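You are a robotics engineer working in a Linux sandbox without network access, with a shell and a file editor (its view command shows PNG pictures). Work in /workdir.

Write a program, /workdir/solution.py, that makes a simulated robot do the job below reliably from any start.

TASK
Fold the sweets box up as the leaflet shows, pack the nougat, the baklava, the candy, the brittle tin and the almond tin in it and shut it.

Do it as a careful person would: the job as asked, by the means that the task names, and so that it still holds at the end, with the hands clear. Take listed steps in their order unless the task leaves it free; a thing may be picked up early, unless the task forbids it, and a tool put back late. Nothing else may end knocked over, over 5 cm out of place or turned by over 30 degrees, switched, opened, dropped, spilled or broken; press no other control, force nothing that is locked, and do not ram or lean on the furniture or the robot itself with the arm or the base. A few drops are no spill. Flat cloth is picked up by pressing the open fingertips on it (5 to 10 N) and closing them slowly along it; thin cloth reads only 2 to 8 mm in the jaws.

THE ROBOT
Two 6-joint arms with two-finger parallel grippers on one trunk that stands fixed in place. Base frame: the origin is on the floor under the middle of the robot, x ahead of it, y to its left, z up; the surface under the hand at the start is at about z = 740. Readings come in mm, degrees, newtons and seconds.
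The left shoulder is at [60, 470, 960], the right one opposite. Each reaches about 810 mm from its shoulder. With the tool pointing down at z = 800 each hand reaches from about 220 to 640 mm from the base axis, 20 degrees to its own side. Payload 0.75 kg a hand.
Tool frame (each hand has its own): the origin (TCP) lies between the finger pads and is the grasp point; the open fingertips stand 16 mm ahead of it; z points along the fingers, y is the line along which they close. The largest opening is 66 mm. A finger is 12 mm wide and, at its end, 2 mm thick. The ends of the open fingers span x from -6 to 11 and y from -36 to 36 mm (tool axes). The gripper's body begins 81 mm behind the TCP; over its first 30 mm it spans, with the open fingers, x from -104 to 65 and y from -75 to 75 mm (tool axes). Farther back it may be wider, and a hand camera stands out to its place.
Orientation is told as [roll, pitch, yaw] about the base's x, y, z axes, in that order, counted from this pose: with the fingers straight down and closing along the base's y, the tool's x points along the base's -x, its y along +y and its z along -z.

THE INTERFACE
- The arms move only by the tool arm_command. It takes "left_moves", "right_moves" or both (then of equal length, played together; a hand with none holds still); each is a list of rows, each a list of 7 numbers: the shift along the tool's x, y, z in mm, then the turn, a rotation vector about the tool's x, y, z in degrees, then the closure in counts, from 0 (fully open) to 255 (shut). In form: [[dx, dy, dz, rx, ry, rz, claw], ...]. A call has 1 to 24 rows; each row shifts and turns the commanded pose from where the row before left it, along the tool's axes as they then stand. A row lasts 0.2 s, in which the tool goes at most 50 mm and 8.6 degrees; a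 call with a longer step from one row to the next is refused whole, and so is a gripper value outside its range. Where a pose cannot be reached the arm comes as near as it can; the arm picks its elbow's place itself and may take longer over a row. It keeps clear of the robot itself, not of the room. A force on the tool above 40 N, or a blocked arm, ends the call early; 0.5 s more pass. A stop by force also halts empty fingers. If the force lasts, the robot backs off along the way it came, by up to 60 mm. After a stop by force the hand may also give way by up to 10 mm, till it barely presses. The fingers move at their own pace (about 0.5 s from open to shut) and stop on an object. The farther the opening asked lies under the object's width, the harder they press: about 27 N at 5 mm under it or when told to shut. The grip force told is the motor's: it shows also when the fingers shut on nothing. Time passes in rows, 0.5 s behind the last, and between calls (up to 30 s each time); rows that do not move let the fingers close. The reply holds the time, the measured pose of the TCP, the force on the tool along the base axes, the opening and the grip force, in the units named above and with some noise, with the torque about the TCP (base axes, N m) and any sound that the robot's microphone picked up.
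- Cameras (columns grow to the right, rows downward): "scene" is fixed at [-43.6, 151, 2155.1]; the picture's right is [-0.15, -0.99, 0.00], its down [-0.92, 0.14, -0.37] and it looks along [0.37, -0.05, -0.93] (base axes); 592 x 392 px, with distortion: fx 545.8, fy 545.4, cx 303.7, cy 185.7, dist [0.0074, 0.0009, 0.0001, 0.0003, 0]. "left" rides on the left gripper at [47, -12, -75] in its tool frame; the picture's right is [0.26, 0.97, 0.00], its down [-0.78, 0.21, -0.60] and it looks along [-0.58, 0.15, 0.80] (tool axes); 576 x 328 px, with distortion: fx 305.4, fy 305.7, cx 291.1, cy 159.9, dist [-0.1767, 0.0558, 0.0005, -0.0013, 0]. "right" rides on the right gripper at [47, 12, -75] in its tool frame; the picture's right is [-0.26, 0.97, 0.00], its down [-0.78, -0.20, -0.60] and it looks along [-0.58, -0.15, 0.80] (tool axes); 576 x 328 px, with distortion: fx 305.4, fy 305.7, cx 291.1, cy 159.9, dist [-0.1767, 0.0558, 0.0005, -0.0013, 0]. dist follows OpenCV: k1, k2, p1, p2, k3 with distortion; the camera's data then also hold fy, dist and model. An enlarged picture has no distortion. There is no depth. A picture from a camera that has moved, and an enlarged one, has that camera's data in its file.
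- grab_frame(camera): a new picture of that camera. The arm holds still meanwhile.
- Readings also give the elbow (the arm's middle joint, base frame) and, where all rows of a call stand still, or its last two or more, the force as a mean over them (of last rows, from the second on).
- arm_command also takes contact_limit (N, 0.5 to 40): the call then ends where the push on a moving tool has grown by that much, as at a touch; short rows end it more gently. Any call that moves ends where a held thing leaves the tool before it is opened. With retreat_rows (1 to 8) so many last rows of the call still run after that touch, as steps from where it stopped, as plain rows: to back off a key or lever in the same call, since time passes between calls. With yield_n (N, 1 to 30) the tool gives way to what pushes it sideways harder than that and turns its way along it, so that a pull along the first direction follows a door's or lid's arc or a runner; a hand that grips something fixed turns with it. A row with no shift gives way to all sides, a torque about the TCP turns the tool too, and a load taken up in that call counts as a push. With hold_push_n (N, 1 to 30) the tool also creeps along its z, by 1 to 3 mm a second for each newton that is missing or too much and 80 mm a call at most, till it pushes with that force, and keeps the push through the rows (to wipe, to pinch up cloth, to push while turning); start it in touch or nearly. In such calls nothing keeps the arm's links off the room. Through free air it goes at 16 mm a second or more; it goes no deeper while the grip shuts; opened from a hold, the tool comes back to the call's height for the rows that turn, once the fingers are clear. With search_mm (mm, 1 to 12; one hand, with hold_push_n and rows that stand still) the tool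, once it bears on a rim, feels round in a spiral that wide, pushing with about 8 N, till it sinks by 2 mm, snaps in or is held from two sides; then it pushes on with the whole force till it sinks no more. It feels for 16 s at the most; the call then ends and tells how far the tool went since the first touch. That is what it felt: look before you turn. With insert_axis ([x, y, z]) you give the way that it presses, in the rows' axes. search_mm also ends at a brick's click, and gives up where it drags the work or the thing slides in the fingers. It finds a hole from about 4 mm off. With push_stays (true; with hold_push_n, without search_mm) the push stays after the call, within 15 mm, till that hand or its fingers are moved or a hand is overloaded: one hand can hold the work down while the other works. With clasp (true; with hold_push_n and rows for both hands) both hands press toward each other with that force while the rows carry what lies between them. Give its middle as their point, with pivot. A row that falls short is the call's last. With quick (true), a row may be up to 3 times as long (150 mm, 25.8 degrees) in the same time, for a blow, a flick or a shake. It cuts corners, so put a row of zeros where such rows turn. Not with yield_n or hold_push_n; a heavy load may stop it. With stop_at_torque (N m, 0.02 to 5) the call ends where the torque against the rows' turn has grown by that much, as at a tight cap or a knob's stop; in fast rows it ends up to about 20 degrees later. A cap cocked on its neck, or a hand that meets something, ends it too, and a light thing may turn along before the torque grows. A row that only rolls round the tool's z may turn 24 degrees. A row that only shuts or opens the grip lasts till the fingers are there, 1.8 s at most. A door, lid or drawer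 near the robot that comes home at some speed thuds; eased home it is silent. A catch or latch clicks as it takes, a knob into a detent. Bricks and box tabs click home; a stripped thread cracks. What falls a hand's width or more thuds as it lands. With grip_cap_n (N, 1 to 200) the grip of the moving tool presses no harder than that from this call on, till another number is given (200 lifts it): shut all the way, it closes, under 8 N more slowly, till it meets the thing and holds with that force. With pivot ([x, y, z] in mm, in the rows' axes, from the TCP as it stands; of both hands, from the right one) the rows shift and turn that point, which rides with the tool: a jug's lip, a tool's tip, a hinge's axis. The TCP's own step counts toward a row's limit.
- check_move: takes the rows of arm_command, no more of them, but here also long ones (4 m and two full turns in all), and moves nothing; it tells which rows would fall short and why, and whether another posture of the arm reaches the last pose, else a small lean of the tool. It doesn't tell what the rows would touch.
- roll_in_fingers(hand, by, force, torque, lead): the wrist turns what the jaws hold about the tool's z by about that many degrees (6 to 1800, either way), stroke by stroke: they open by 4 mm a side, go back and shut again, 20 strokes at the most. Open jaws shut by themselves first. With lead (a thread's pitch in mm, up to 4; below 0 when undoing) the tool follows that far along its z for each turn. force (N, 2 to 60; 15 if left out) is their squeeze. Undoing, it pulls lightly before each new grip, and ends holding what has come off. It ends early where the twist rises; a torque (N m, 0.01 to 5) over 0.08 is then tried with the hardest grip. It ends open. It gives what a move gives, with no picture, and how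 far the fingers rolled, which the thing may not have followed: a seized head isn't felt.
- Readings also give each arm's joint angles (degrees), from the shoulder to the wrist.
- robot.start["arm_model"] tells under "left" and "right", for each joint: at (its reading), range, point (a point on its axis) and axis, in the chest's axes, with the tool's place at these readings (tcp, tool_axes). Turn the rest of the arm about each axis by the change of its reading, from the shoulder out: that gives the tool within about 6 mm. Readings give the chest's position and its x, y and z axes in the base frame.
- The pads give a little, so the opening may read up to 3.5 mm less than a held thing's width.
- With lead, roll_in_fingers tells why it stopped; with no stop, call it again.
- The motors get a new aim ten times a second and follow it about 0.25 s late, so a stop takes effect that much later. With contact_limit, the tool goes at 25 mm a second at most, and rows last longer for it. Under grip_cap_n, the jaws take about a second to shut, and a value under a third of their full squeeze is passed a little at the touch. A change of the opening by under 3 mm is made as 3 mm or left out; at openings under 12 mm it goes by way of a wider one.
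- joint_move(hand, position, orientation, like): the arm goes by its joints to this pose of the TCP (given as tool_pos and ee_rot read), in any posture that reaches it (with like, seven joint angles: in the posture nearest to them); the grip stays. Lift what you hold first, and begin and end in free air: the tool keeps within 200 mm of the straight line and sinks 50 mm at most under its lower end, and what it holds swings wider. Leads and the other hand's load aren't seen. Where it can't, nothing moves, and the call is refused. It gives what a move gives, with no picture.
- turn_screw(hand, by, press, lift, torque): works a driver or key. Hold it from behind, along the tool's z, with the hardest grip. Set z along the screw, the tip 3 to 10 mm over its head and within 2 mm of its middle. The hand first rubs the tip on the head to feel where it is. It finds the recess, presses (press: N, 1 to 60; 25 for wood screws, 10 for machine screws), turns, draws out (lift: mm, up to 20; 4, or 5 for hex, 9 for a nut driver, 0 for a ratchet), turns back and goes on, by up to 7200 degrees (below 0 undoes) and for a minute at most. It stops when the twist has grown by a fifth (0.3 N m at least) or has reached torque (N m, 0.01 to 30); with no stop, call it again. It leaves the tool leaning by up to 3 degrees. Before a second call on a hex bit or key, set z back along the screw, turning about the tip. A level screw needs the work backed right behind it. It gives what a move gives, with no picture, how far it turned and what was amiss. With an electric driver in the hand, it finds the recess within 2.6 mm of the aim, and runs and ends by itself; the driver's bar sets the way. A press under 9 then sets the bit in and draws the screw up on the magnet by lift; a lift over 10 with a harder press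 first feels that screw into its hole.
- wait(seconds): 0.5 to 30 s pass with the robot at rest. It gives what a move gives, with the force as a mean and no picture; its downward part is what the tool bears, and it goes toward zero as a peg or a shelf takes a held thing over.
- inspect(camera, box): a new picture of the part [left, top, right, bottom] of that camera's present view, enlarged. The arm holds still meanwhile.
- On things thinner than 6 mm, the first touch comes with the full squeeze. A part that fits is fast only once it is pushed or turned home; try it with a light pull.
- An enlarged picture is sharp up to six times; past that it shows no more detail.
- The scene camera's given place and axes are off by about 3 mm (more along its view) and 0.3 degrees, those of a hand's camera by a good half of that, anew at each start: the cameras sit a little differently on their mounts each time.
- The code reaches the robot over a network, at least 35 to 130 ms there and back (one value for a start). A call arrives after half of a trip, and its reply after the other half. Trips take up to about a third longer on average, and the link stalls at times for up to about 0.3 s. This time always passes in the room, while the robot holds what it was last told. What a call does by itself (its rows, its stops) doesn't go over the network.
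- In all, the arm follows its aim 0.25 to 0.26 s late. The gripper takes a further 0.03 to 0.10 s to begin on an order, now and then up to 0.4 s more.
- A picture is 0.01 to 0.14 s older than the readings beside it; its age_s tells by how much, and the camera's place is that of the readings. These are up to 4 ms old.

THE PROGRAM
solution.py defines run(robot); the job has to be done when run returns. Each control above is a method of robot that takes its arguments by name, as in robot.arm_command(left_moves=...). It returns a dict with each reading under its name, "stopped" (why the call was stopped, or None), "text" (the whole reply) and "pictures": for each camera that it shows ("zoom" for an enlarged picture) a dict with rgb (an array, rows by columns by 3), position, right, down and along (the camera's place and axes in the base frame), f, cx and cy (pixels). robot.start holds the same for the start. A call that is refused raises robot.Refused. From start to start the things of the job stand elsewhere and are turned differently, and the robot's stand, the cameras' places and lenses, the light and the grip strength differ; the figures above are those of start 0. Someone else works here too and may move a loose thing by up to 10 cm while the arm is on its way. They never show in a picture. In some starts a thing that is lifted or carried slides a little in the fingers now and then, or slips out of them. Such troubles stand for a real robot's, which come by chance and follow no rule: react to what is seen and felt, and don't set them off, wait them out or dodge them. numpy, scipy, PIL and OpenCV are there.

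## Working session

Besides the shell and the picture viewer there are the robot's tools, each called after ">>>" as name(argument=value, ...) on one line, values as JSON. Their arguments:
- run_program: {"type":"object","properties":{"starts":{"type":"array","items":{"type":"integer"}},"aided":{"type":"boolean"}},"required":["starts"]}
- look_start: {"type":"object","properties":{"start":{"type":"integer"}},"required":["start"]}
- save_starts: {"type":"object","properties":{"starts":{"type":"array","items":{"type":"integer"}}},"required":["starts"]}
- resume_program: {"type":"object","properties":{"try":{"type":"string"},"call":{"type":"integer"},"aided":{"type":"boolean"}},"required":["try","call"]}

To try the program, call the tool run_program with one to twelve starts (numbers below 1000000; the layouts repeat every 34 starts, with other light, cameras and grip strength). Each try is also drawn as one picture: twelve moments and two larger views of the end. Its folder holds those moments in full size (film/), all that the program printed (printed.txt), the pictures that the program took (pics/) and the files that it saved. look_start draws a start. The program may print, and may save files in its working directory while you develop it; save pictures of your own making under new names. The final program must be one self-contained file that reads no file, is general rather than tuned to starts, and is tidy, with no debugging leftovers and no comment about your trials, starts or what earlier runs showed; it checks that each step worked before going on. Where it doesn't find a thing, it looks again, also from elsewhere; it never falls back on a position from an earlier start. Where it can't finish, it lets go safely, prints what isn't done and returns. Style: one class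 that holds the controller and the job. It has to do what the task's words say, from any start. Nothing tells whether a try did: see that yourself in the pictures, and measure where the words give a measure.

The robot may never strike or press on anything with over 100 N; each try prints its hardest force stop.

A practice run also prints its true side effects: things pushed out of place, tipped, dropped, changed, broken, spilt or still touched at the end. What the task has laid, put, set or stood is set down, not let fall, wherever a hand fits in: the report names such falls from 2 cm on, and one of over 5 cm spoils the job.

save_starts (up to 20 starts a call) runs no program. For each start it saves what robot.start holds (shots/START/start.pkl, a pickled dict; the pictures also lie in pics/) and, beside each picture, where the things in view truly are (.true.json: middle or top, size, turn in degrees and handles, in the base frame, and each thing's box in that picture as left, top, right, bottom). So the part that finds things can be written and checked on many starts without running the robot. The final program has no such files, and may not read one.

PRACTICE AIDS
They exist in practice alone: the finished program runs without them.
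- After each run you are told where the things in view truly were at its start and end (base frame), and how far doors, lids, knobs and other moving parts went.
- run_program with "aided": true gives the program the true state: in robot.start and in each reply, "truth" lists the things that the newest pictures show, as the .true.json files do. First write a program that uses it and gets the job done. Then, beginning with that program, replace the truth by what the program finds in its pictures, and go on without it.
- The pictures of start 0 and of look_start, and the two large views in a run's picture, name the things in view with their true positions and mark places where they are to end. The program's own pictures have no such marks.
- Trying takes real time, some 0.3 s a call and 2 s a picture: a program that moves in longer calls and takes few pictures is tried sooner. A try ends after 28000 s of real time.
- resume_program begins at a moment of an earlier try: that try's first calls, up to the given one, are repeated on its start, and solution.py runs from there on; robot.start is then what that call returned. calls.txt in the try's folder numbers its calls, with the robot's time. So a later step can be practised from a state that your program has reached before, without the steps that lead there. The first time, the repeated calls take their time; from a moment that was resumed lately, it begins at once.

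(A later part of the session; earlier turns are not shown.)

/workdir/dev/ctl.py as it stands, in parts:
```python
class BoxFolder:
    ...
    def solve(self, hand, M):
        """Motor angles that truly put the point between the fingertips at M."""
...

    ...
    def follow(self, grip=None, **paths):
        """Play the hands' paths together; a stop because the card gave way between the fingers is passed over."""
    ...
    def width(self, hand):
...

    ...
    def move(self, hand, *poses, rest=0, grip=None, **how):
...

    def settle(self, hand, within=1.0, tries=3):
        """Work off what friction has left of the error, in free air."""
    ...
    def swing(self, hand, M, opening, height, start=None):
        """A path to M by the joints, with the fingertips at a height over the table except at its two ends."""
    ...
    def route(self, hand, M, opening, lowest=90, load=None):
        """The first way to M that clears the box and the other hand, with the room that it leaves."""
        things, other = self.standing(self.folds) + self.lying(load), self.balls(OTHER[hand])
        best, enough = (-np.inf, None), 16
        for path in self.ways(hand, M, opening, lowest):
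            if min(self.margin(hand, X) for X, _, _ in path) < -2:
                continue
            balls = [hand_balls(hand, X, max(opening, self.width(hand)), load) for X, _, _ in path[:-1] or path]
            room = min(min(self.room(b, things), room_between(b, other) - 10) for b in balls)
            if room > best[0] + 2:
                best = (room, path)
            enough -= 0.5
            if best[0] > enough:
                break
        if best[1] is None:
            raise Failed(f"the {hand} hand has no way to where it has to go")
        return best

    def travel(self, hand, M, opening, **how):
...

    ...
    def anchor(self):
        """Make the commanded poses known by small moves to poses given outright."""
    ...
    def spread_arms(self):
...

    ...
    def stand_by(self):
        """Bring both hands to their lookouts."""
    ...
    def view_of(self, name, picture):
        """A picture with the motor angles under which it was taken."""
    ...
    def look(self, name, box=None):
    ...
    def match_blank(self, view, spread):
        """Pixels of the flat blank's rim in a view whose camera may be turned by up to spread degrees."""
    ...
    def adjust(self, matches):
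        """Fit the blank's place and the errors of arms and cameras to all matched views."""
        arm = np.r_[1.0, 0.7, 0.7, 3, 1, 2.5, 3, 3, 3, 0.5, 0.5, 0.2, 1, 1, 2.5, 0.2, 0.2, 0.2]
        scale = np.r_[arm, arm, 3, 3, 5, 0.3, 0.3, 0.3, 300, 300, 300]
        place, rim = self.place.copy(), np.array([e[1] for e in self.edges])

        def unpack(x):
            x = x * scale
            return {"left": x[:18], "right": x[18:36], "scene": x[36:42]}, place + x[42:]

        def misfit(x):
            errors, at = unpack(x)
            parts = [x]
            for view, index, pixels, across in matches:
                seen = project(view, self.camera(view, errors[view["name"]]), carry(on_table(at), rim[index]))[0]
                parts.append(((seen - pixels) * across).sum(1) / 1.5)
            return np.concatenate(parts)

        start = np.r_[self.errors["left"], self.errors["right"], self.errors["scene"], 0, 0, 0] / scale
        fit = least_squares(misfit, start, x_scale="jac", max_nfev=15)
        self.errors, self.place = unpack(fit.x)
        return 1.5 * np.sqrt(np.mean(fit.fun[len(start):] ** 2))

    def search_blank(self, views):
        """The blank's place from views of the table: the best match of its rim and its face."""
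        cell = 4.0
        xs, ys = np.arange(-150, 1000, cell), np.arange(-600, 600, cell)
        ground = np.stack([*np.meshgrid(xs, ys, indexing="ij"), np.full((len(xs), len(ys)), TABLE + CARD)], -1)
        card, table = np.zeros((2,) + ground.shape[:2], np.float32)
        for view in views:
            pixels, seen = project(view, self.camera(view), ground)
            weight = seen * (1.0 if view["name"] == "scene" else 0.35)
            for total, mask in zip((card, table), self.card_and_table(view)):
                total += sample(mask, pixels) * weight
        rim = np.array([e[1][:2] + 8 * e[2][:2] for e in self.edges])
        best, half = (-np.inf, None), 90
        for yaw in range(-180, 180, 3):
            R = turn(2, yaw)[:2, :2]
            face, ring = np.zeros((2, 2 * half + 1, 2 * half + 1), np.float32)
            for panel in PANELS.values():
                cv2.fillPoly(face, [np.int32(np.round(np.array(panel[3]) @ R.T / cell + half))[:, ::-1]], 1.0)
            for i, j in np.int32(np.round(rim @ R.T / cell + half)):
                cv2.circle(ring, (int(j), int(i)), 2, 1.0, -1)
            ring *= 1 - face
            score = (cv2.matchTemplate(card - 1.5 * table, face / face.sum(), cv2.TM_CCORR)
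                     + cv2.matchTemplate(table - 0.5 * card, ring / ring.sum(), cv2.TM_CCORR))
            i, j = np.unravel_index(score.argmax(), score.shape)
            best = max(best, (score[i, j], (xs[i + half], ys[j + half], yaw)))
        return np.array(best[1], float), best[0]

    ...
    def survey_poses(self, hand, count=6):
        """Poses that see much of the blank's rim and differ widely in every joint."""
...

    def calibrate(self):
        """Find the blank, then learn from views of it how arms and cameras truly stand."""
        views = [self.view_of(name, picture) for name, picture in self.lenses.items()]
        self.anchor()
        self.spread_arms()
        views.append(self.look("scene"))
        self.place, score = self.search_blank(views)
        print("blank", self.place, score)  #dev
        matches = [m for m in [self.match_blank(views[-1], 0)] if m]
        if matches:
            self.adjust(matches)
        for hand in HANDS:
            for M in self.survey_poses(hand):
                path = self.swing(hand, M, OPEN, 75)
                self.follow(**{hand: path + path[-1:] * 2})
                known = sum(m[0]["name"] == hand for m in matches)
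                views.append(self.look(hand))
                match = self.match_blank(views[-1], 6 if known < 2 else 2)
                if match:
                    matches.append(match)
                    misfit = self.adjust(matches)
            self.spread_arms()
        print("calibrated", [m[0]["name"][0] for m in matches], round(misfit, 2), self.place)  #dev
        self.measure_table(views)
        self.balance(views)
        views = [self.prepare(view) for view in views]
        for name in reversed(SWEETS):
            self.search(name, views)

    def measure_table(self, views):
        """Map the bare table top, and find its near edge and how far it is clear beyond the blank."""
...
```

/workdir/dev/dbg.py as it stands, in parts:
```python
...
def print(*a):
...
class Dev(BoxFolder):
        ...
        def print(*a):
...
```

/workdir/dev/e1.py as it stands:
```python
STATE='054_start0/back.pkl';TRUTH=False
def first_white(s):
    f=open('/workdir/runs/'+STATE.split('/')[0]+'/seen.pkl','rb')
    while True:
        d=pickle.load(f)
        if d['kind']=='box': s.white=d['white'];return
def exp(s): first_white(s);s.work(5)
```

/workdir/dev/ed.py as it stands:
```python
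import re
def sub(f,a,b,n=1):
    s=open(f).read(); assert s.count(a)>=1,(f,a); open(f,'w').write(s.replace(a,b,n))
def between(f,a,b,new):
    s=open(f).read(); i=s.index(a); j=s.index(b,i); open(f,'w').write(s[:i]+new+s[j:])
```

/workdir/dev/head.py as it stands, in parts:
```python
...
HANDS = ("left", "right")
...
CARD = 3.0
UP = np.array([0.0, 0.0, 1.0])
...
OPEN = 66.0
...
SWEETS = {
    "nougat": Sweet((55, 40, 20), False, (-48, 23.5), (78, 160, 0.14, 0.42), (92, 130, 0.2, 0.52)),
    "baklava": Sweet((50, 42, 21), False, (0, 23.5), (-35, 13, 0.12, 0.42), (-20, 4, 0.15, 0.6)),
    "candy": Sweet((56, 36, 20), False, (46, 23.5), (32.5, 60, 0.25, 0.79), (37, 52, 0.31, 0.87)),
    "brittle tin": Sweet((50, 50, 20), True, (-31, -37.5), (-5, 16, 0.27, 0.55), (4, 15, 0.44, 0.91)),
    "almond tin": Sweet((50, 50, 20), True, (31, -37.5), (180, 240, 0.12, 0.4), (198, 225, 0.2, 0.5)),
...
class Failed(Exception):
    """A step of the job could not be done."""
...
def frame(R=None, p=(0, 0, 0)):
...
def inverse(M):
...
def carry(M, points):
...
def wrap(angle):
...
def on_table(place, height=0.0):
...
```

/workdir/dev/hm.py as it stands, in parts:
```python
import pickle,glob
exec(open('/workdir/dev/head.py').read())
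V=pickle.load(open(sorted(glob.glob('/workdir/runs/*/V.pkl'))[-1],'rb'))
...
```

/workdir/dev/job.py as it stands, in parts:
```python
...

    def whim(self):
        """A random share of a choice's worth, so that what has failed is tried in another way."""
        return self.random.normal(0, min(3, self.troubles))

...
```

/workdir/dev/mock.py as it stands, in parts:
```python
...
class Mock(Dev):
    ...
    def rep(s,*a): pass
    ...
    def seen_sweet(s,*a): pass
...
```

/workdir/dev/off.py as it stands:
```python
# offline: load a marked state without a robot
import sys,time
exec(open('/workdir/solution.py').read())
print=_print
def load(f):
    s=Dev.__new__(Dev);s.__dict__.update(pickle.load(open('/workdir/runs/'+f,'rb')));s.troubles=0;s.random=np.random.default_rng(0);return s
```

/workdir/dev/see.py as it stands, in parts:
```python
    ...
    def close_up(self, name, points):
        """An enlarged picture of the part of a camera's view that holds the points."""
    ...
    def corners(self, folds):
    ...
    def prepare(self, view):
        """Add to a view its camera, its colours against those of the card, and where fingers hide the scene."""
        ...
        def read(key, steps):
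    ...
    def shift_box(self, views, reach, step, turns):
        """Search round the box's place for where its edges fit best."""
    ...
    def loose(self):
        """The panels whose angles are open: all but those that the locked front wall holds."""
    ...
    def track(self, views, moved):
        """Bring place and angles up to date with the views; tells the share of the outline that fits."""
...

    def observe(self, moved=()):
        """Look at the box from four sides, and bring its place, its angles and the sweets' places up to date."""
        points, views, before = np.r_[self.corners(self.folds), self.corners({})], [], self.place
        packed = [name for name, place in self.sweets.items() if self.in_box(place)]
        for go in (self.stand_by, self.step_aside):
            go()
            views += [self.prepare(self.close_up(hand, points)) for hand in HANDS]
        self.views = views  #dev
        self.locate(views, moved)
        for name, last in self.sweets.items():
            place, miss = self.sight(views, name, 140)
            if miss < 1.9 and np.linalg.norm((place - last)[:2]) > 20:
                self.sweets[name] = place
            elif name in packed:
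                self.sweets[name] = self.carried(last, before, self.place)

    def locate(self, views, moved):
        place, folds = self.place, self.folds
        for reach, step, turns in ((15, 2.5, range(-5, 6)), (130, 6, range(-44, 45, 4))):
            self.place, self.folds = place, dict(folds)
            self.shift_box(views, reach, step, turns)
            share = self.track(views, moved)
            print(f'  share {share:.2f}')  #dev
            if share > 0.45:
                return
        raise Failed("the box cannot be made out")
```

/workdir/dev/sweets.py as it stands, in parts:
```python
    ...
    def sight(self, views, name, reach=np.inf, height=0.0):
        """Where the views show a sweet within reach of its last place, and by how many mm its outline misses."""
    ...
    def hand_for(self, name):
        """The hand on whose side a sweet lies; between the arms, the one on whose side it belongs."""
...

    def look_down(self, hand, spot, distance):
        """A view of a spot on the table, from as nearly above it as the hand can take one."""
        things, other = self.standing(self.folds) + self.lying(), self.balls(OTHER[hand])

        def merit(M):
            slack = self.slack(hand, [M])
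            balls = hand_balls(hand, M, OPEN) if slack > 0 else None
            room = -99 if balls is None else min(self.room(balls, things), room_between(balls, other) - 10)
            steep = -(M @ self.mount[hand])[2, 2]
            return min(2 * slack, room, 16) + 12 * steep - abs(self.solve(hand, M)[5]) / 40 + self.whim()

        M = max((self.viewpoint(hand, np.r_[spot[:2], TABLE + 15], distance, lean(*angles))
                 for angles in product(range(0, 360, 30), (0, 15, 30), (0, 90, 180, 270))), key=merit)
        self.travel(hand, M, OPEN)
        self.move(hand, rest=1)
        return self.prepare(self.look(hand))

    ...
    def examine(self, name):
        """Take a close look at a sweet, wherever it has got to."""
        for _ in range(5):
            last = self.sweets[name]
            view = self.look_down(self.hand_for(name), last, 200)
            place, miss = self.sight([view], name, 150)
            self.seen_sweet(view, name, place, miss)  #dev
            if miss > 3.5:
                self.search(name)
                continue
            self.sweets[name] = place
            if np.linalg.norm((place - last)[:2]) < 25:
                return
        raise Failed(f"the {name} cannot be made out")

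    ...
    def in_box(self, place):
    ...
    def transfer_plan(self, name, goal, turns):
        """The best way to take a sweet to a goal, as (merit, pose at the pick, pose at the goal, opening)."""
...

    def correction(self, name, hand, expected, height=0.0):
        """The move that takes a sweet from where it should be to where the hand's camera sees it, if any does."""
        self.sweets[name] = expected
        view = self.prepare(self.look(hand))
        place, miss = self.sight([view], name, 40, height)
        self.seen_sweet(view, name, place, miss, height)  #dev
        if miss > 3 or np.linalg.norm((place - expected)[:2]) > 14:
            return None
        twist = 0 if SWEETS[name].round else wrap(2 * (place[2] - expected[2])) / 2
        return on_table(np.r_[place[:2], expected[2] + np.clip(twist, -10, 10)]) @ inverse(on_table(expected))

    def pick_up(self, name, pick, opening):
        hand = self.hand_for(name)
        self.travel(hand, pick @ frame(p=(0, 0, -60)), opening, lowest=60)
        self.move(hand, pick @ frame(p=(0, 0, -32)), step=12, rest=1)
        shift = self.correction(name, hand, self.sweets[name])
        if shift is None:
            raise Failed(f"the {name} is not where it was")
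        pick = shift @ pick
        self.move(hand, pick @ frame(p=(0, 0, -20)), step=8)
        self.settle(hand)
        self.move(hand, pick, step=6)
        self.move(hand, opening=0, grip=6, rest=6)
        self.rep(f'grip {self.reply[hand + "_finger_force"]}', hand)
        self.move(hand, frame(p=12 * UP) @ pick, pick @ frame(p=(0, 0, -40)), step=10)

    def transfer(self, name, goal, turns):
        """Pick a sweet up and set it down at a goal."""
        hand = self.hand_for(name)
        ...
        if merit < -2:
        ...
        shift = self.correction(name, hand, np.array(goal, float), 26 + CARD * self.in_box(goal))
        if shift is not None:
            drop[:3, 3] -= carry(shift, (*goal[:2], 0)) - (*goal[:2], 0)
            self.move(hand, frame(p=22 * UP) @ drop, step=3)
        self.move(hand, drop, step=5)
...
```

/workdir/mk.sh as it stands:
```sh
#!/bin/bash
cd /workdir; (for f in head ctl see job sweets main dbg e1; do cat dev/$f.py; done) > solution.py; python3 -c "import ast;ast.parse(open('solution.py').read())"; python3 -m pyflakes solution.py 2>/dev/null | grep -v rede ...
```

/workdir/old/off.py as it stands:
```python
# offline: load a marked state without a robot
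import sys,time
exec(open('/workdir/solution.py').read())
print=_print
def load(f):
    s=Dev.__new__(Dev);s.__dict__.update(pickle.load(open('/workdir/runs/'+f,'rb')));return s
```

```bash
cd /workdir; cat > /tmp/e.py <<'E'
exec(open('/workdir/dev/ed.py').read())
sub('dev/head.py','(-35, 13, 0.12, 0.42)','(-35, 8, 0.12, 0.42)')
sub('dev/head.py','(-5, 16, 0.27, 0.55), (4, 15','(4, 17, 0.3, 0.6), (5, 15')
sub('dev/job.py','''    def whim(self):''','''    def whim(self, tries=0):''')
sub('dev/job.py','min(3, self.troubles))','min(3, self.troubles + tries))')
sub('dev/sweets.py','def look_down(self, hand, spot, distance):','def look_down(self, hand, spot, distance, tries=0):')
sub('dev/sweets.py','abs(self.solve(hand, M)[5]) / 40 + self.whim()','abs(self.solve(hand, M)[5]) / 40 + self.whim(tries)')
sub('dev/sweets.py','''        for _ in range(5):
            last = self.sweets[name]
            view = self.look_down(self.hand_for(name), last, 200)
''','''        for tries in range(5):
            last = self.sweets[name]
            view = self.look_down(self.hand_for(name), last, 200, tries)
''')
between('dev/sweets.py','    def correction(','        pick = shift @ pick','''    def correction(self, name, hand, expected, height=0.0):
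        """The move that takes a sweet from where it should be to where the hand's camera sees it, if it does."""
        self.sweets[name] = expected
        view = self.prepare(self.look(hand))
        place, miss = self.sight([view], name, 40 if height else 130, height)
        self.seen_sweet(view, name, place, miss, height)  #dev
        if miss > 3:
            return None
        twist = 0 if SWEETS[name].round else wrap(2 * (place[2] - expected[2])) / 2
        return on_table(np.r_[place[:2], expected[2] + twist]) @ inverse(on_table(expected))

    def pick_up(self, name, pick, opening):
        """Close the fingers on a sweet and lift it; after some trouble, a sweet that is hard to see is felt for."""
        hand = self.hand_for(name)
        self.travel(hand, pick @ frame(p=(0, 0, -60)), opening, lowest=60)
        self.move(hand, pick @ frame(p=(0, 0, -32)), step=12, rest=1)
        shift = self.correction(name, hand, self.sweets[name])
        if shift is None and self.troubles:
            shift = np.eye(4)
        if shift is None or abs((shift @ pick - pick) * (60, 60, 60, 1)).max() > 14:
            raise Failed(f"the {name} is not where it was")
''')
sub('dev/sweets.py','''        if shift is not None:
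            drop[:3, 3] -= carry(shift, (*goal[:2], 0)) - (*goal[:2], 0)
''','''        if shift is not None and abs((shift @ drop - drop) * (60, 60, 60, 1)).max() < 20:
            drop = inverse(shift) @ drop
''')
sub('dev/ctl.py','''        if best[1] is None:
            raise Failed(f"the {hand} hand has no way to where it has to go")
        return best
''','''        return best if best[1] else (0, self.swing(hand, M, opening, 20))
''')
sub('dev/ctl.py','''        """Fit the blank's place and the errors of arms and cameras to all matched views."""''','''        """Fit the blank's place and the errors of arms and cameras to matched views; tells the worst one's miss."""''')
sub('dev/ctl.py','''        return 1.5 * np.sqrt(np.mean(fit.fun[len(start):] ** 2))
''','''        parts = np.split(fit.fun, np.cumsum([len(start)] + [len(match[1]) for match in matches]))[1:-1]
        return 1.5 * max(np.sqrt(np.mean(part ** 2)) for part in parts)
''')
sub('dev/ctl.py','return np.array(best[1], float), best[0]','return np.array(best[1], float)')
between('dev/ctl.py','    def calibrate(self):','        self.measure_table(views)','''    def survey(self, views):
        """Find the blank and learn from views of it how arms and cameras truly stand; tells whether all agree."""
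        self.errors = {name: np.zeros_like(errors) for name, errors in self.errors.items()}
        matches, miss = [], np.inf
        for hand in (None, *HANDS):
            for M in self.survey_poses(hand) if hand else ():
                path = self.swing(hand, M, OPEN, 75)
                self.follow(**{hand: path + path[-1:] * 2})
                views.append(self.look(hand))
                match = self.match_blank(views[-1], 6 if sum(m[0]["name"] == hand for m in matches) < 2 else 2)
                if match:
                    matches.append(match)
                    self.adjust(matches)
            self.spread_arms()
            views.append(self.look("scene"))
            if not hand:
                self.place = self.search_blank(views)
            matches += filter(None, [self.match_blank(views[-1], 0)])
            miss = self.adjust(matches) if matches else miss
        print("calibrated", "".join(m[0]["name"][0] for m in matches), round(miss, 2), self.place)  #dev
        return miss < 1.3 and all(sum(m[0]["name"] == hand for m in matches) > 3 for hand in HANDS)

    def calibrate(self):
        """Get to know the arms, the cameras, the table and where the blank and the sweets lie."""
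        views = [self.view_of(name, picture) for name, picture in self.lenses.items()]
        self.anchor()
        for _ in range(3):
            if self.survey(views):
                break
            self.stand_by()
            views = [self.look(hand) for hand in HANDS]
        else:
            raise Failed("the blank cannot be made out")
''')
between('dev/see.py','    def observe(','XXXX' if 0 else '        for name, last in self.sweets.items():','''    def observe(self, moved=()):
        """Look at the box from four sides, and bring its place, its angles and the sweets' places up to date."""
        before, packed = self.place, [name for name, place in self.sweets.items() if self.in_box(place)]
        for enough in (0.42, 0.36, 0.3):
            points, views = np.r_[self.corners(self.folds), self.corners({})], []
            for go in (self.stand_by, self.step_aside):
                go()
                views += [self.prepare(self.close_up(hand, points)) for hand in HANDS]
            self.views = views  #dev
            if self.locate(views, moved, enough):
                break
            moved = self.loose()
        else:
            raise Failed("the box cannot be made out")
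''')
s=open('dev/see.py').read();s=s[:s.index('    def locate(')]+'''    def locate(self, views, moved, enough):
        """Find the box near its last place or else farther off; tells whether enough of its outline fits."""
        place, folds = self.place, self.folds
        best = (enough, place, folds)
        for reach, step, turns, doubt in ((15, 2.5, range(-5, 6), 0), (130, 6, range(-44, 45, 4), 0.07)):
            if best[0] < 0.5:
                self.place, self.folds = place, dict(folds)
                self.shift_box(views, reach, step, turns)
                share = self.track(views, moved) - doubt
                print(f'  share {share:.2f}')  #dev
                best = max(best, (share, self.place, self.folds), key=lambda b: b[0])
        share, self.place, self.folds = best
        return share > enough
''';open('dev/see.py','w').write(s)
E
python3 /tmp/e.py; printf "STATE=None;TRUTH=False\ndef exp(s): s.work()\n" > dev/e1.py; ./mk.sh; cat dev/mock.py; timeout 300 python3 dev/mock.py 14 2>&1 | tail -5
```

```text
exec(open('/workdir/dev/off.py').read())
import json
class R:
    class Refused(Exception): pass
class Mock(Dev):
    def call(s,control,**k): s.ncall+=1;s.heard='click, click';return s.reply
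    def rep(s,*a): pass
    say=rep
    def mark(s,n): pass
    def put(s,h,M,w):
        X=arm_chain(h,s.solve(h,M))[0];s.reply[h+'_tool_pos']=X[:3,3];s.reply[h+'_ee_rot']=Rotation.from_matrix(X[:3,:3]@DOWN).as_euler('xyz',degrees=True)
        s.reply[h+'_gripper_width']=w;s.reply[h+'_contact_force']=[0,0,21]
    def follow(s,grip=None,**paths):
        for h,p in paths.items():
            rows=s.rows_along(h,p);s.claw[h]=rows[-1][6];s.rows+=len(rows)
            for M,o,f in p:
                r=room_between(hand_balls(h,M,o),s.balls(OTHER[h]))
                if r<6 and len(paths)==1: print('  hands close',round(r,1),sys._getframe(1).f_code.co_name,sys._getframe(2).f_code.co_name);break
            s.goal[h],s.push[h]=p[-1][0],np.array(p[-1][2],float);s.command[h]=s.aim_for(h,s.solve(h,s.goal[h]),0,(0,0,0))
            if grip: s.cap=grip
            s.put(h,s.goal[h],(p[-1][1]+15*(s.cap==16 and p[-1][1]<45)) or {13:54,6:50,5:9,12:9,3:9}.get(s.cap,0))
    def observe(s,moved=()): s.stand_by();s.step_aside()
    def look(s,*a): return None
    def prepare(s,v): return v
    def sight(s,v,n,*a): return s.sweets[n],0
    def seen_sweet(s,*a): pass
    def anchor(s): s.adrift=False
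    def calibrate(s): pass
def make(k,near=None):
    r=R();r.start=pickle.load(open(f'/workdir/shots/{k}/start.pkl','rb'));s=Mock(r);s.reply=dict(s.reply);s.rows=0;s.cap=200
    T={}
    for c in ('scene','left','right'):
        T.update({t['name']:t for t in json.load(open(f'/workdir/shots/{k}/pics/000_{c}.true.json'))['things']})
    b=T['sweets box'];s.place=np.r_[b['centre'][:2],b['yaw']]
    s.sweets={n:np.r_[T[n]['centre'][:2],T[n]['yaw']] if n in T else np.array([450,np.sign(SWEETS[n].slot[1])*(560-20*i),0.]) for i,n in enumerate(SWEETS)}
    s.near_edge=near or min(300,s.place[0]-135);s.far_edge=max(625,s.near_edge+365);s.bare=np.zeros((300,300),np.uint8);s.bare[int(s.near_edge/5):170,25:275]=1
    return s
if __name__=='__main__':
  for a in sys.argv[1:]:
    k,*n=map(int,a.split(','));s=make(k,*n);t=time.time();print('==',k,s.place,s.near_edge);s.work();print('rows',s.rows,'cpu',round(time.time()-t))
transfer brittle tin 16.6 [ 0.  0. -1.] [ 0.  0. -1.]
transfer almond tin 16.8 [ 0.  0. -1.] [ 0.  0. -1.]
plan back 12.9 [18.  0.] right [ 0.   0.7 -0.7] [12.9 -3. ] [  0.  -76.8  56.7] [ 0.  -0.7 -0.7] 0
The box is folded, packed and shut.
rows 3894 cpu 31
```

```bash
cd /workdir; cat > /tmp/e.py <<'E'
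exec(open('/workdir/dev/ed.py').read())
s=open('dev/sweets.py').read();s=s[:s.index('    def transfer(self')]+'''    def set_down(self, name, hand, goal, drop, opening):
        """Carry the held sweet to a goal, allow for how it sits in the fingers, and let go once it lies there."""
        above = frame(p=8 * UP) @ drop @ frame(p=(0, 0, -60 if self.in_box(goal) else -25))
        if self.width(hand) > 25:
            self.travel(hand, above, 0, lowest=45, load=name)
        if self.width(hand) < 25:
            raise Failed(f"the {name} slipped out")
        self.move(hand, frame(p=26 * UP) @ drop, step=10, rest=1)
        self.settle(hand)
        shift = self.correction(name, hand, np.array(goal, float), 26 + CARD * self.in_box(goal))
        if shift is not None and abs((shift @ drop - drop) * (60, 60, 60, 1)).max() < 20:
            drop = inverse(shift) @ drop
            self.move(hand, frame(p=22 * UP) @ drop, step=3)
        self.move(hand, drop, step=5)
        self.move(hand, drop, force=-2 * UP)
        self.rep('set', hand)
        self.move(hand, opening=opening, force=-1 * UP, grip=200, rest=1)
        self.move(hand, frame(p=15 * UP) @ drop, above, step=10)

    def transfer(self, name, goal, turns):
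        """Pick a sweet up and set it down at a goal, or else back where it was."""
        hand, origin = self.hand_for(name), self.sweets[name]
        merit, pick, drop, opening = self.transfer_plan(name, goal, turns)
        print('transfer', name, round(merit, 1), pick is not None and pick[:3, 2], drop is not None and drop[:3, 2])  #dev
        if merit < -2:
            raise Failed(f"the {name} cannot be reached")
        self.pick_up(name, pick, opening if self.in_box(origin) else OPEN)
        try:
            self.set_down(name, hand, goal, drop, opening)
        except Failed:
            if self.opening(hand) == 0 and self.width(hand) > 25:
                self.set_down(name, hand, origin, pick, opening)
            raise
''';open('dev/sweets.py','w').write(s)
E
python3 /tmp/e.py; ./mk.sh; timeout 300 python3 dev/mock.py 3 2>&1 | tail -3
```

```text
plan back 12.9 [18.  0.] left [ 0.  -0.7 -0.7] [12.9 -3. ] [  0.  -76.8  56.7] [ 0.   0.7 -0.7] 0
The box is folded, packed and shut.
rows 3886 cpu 36
```

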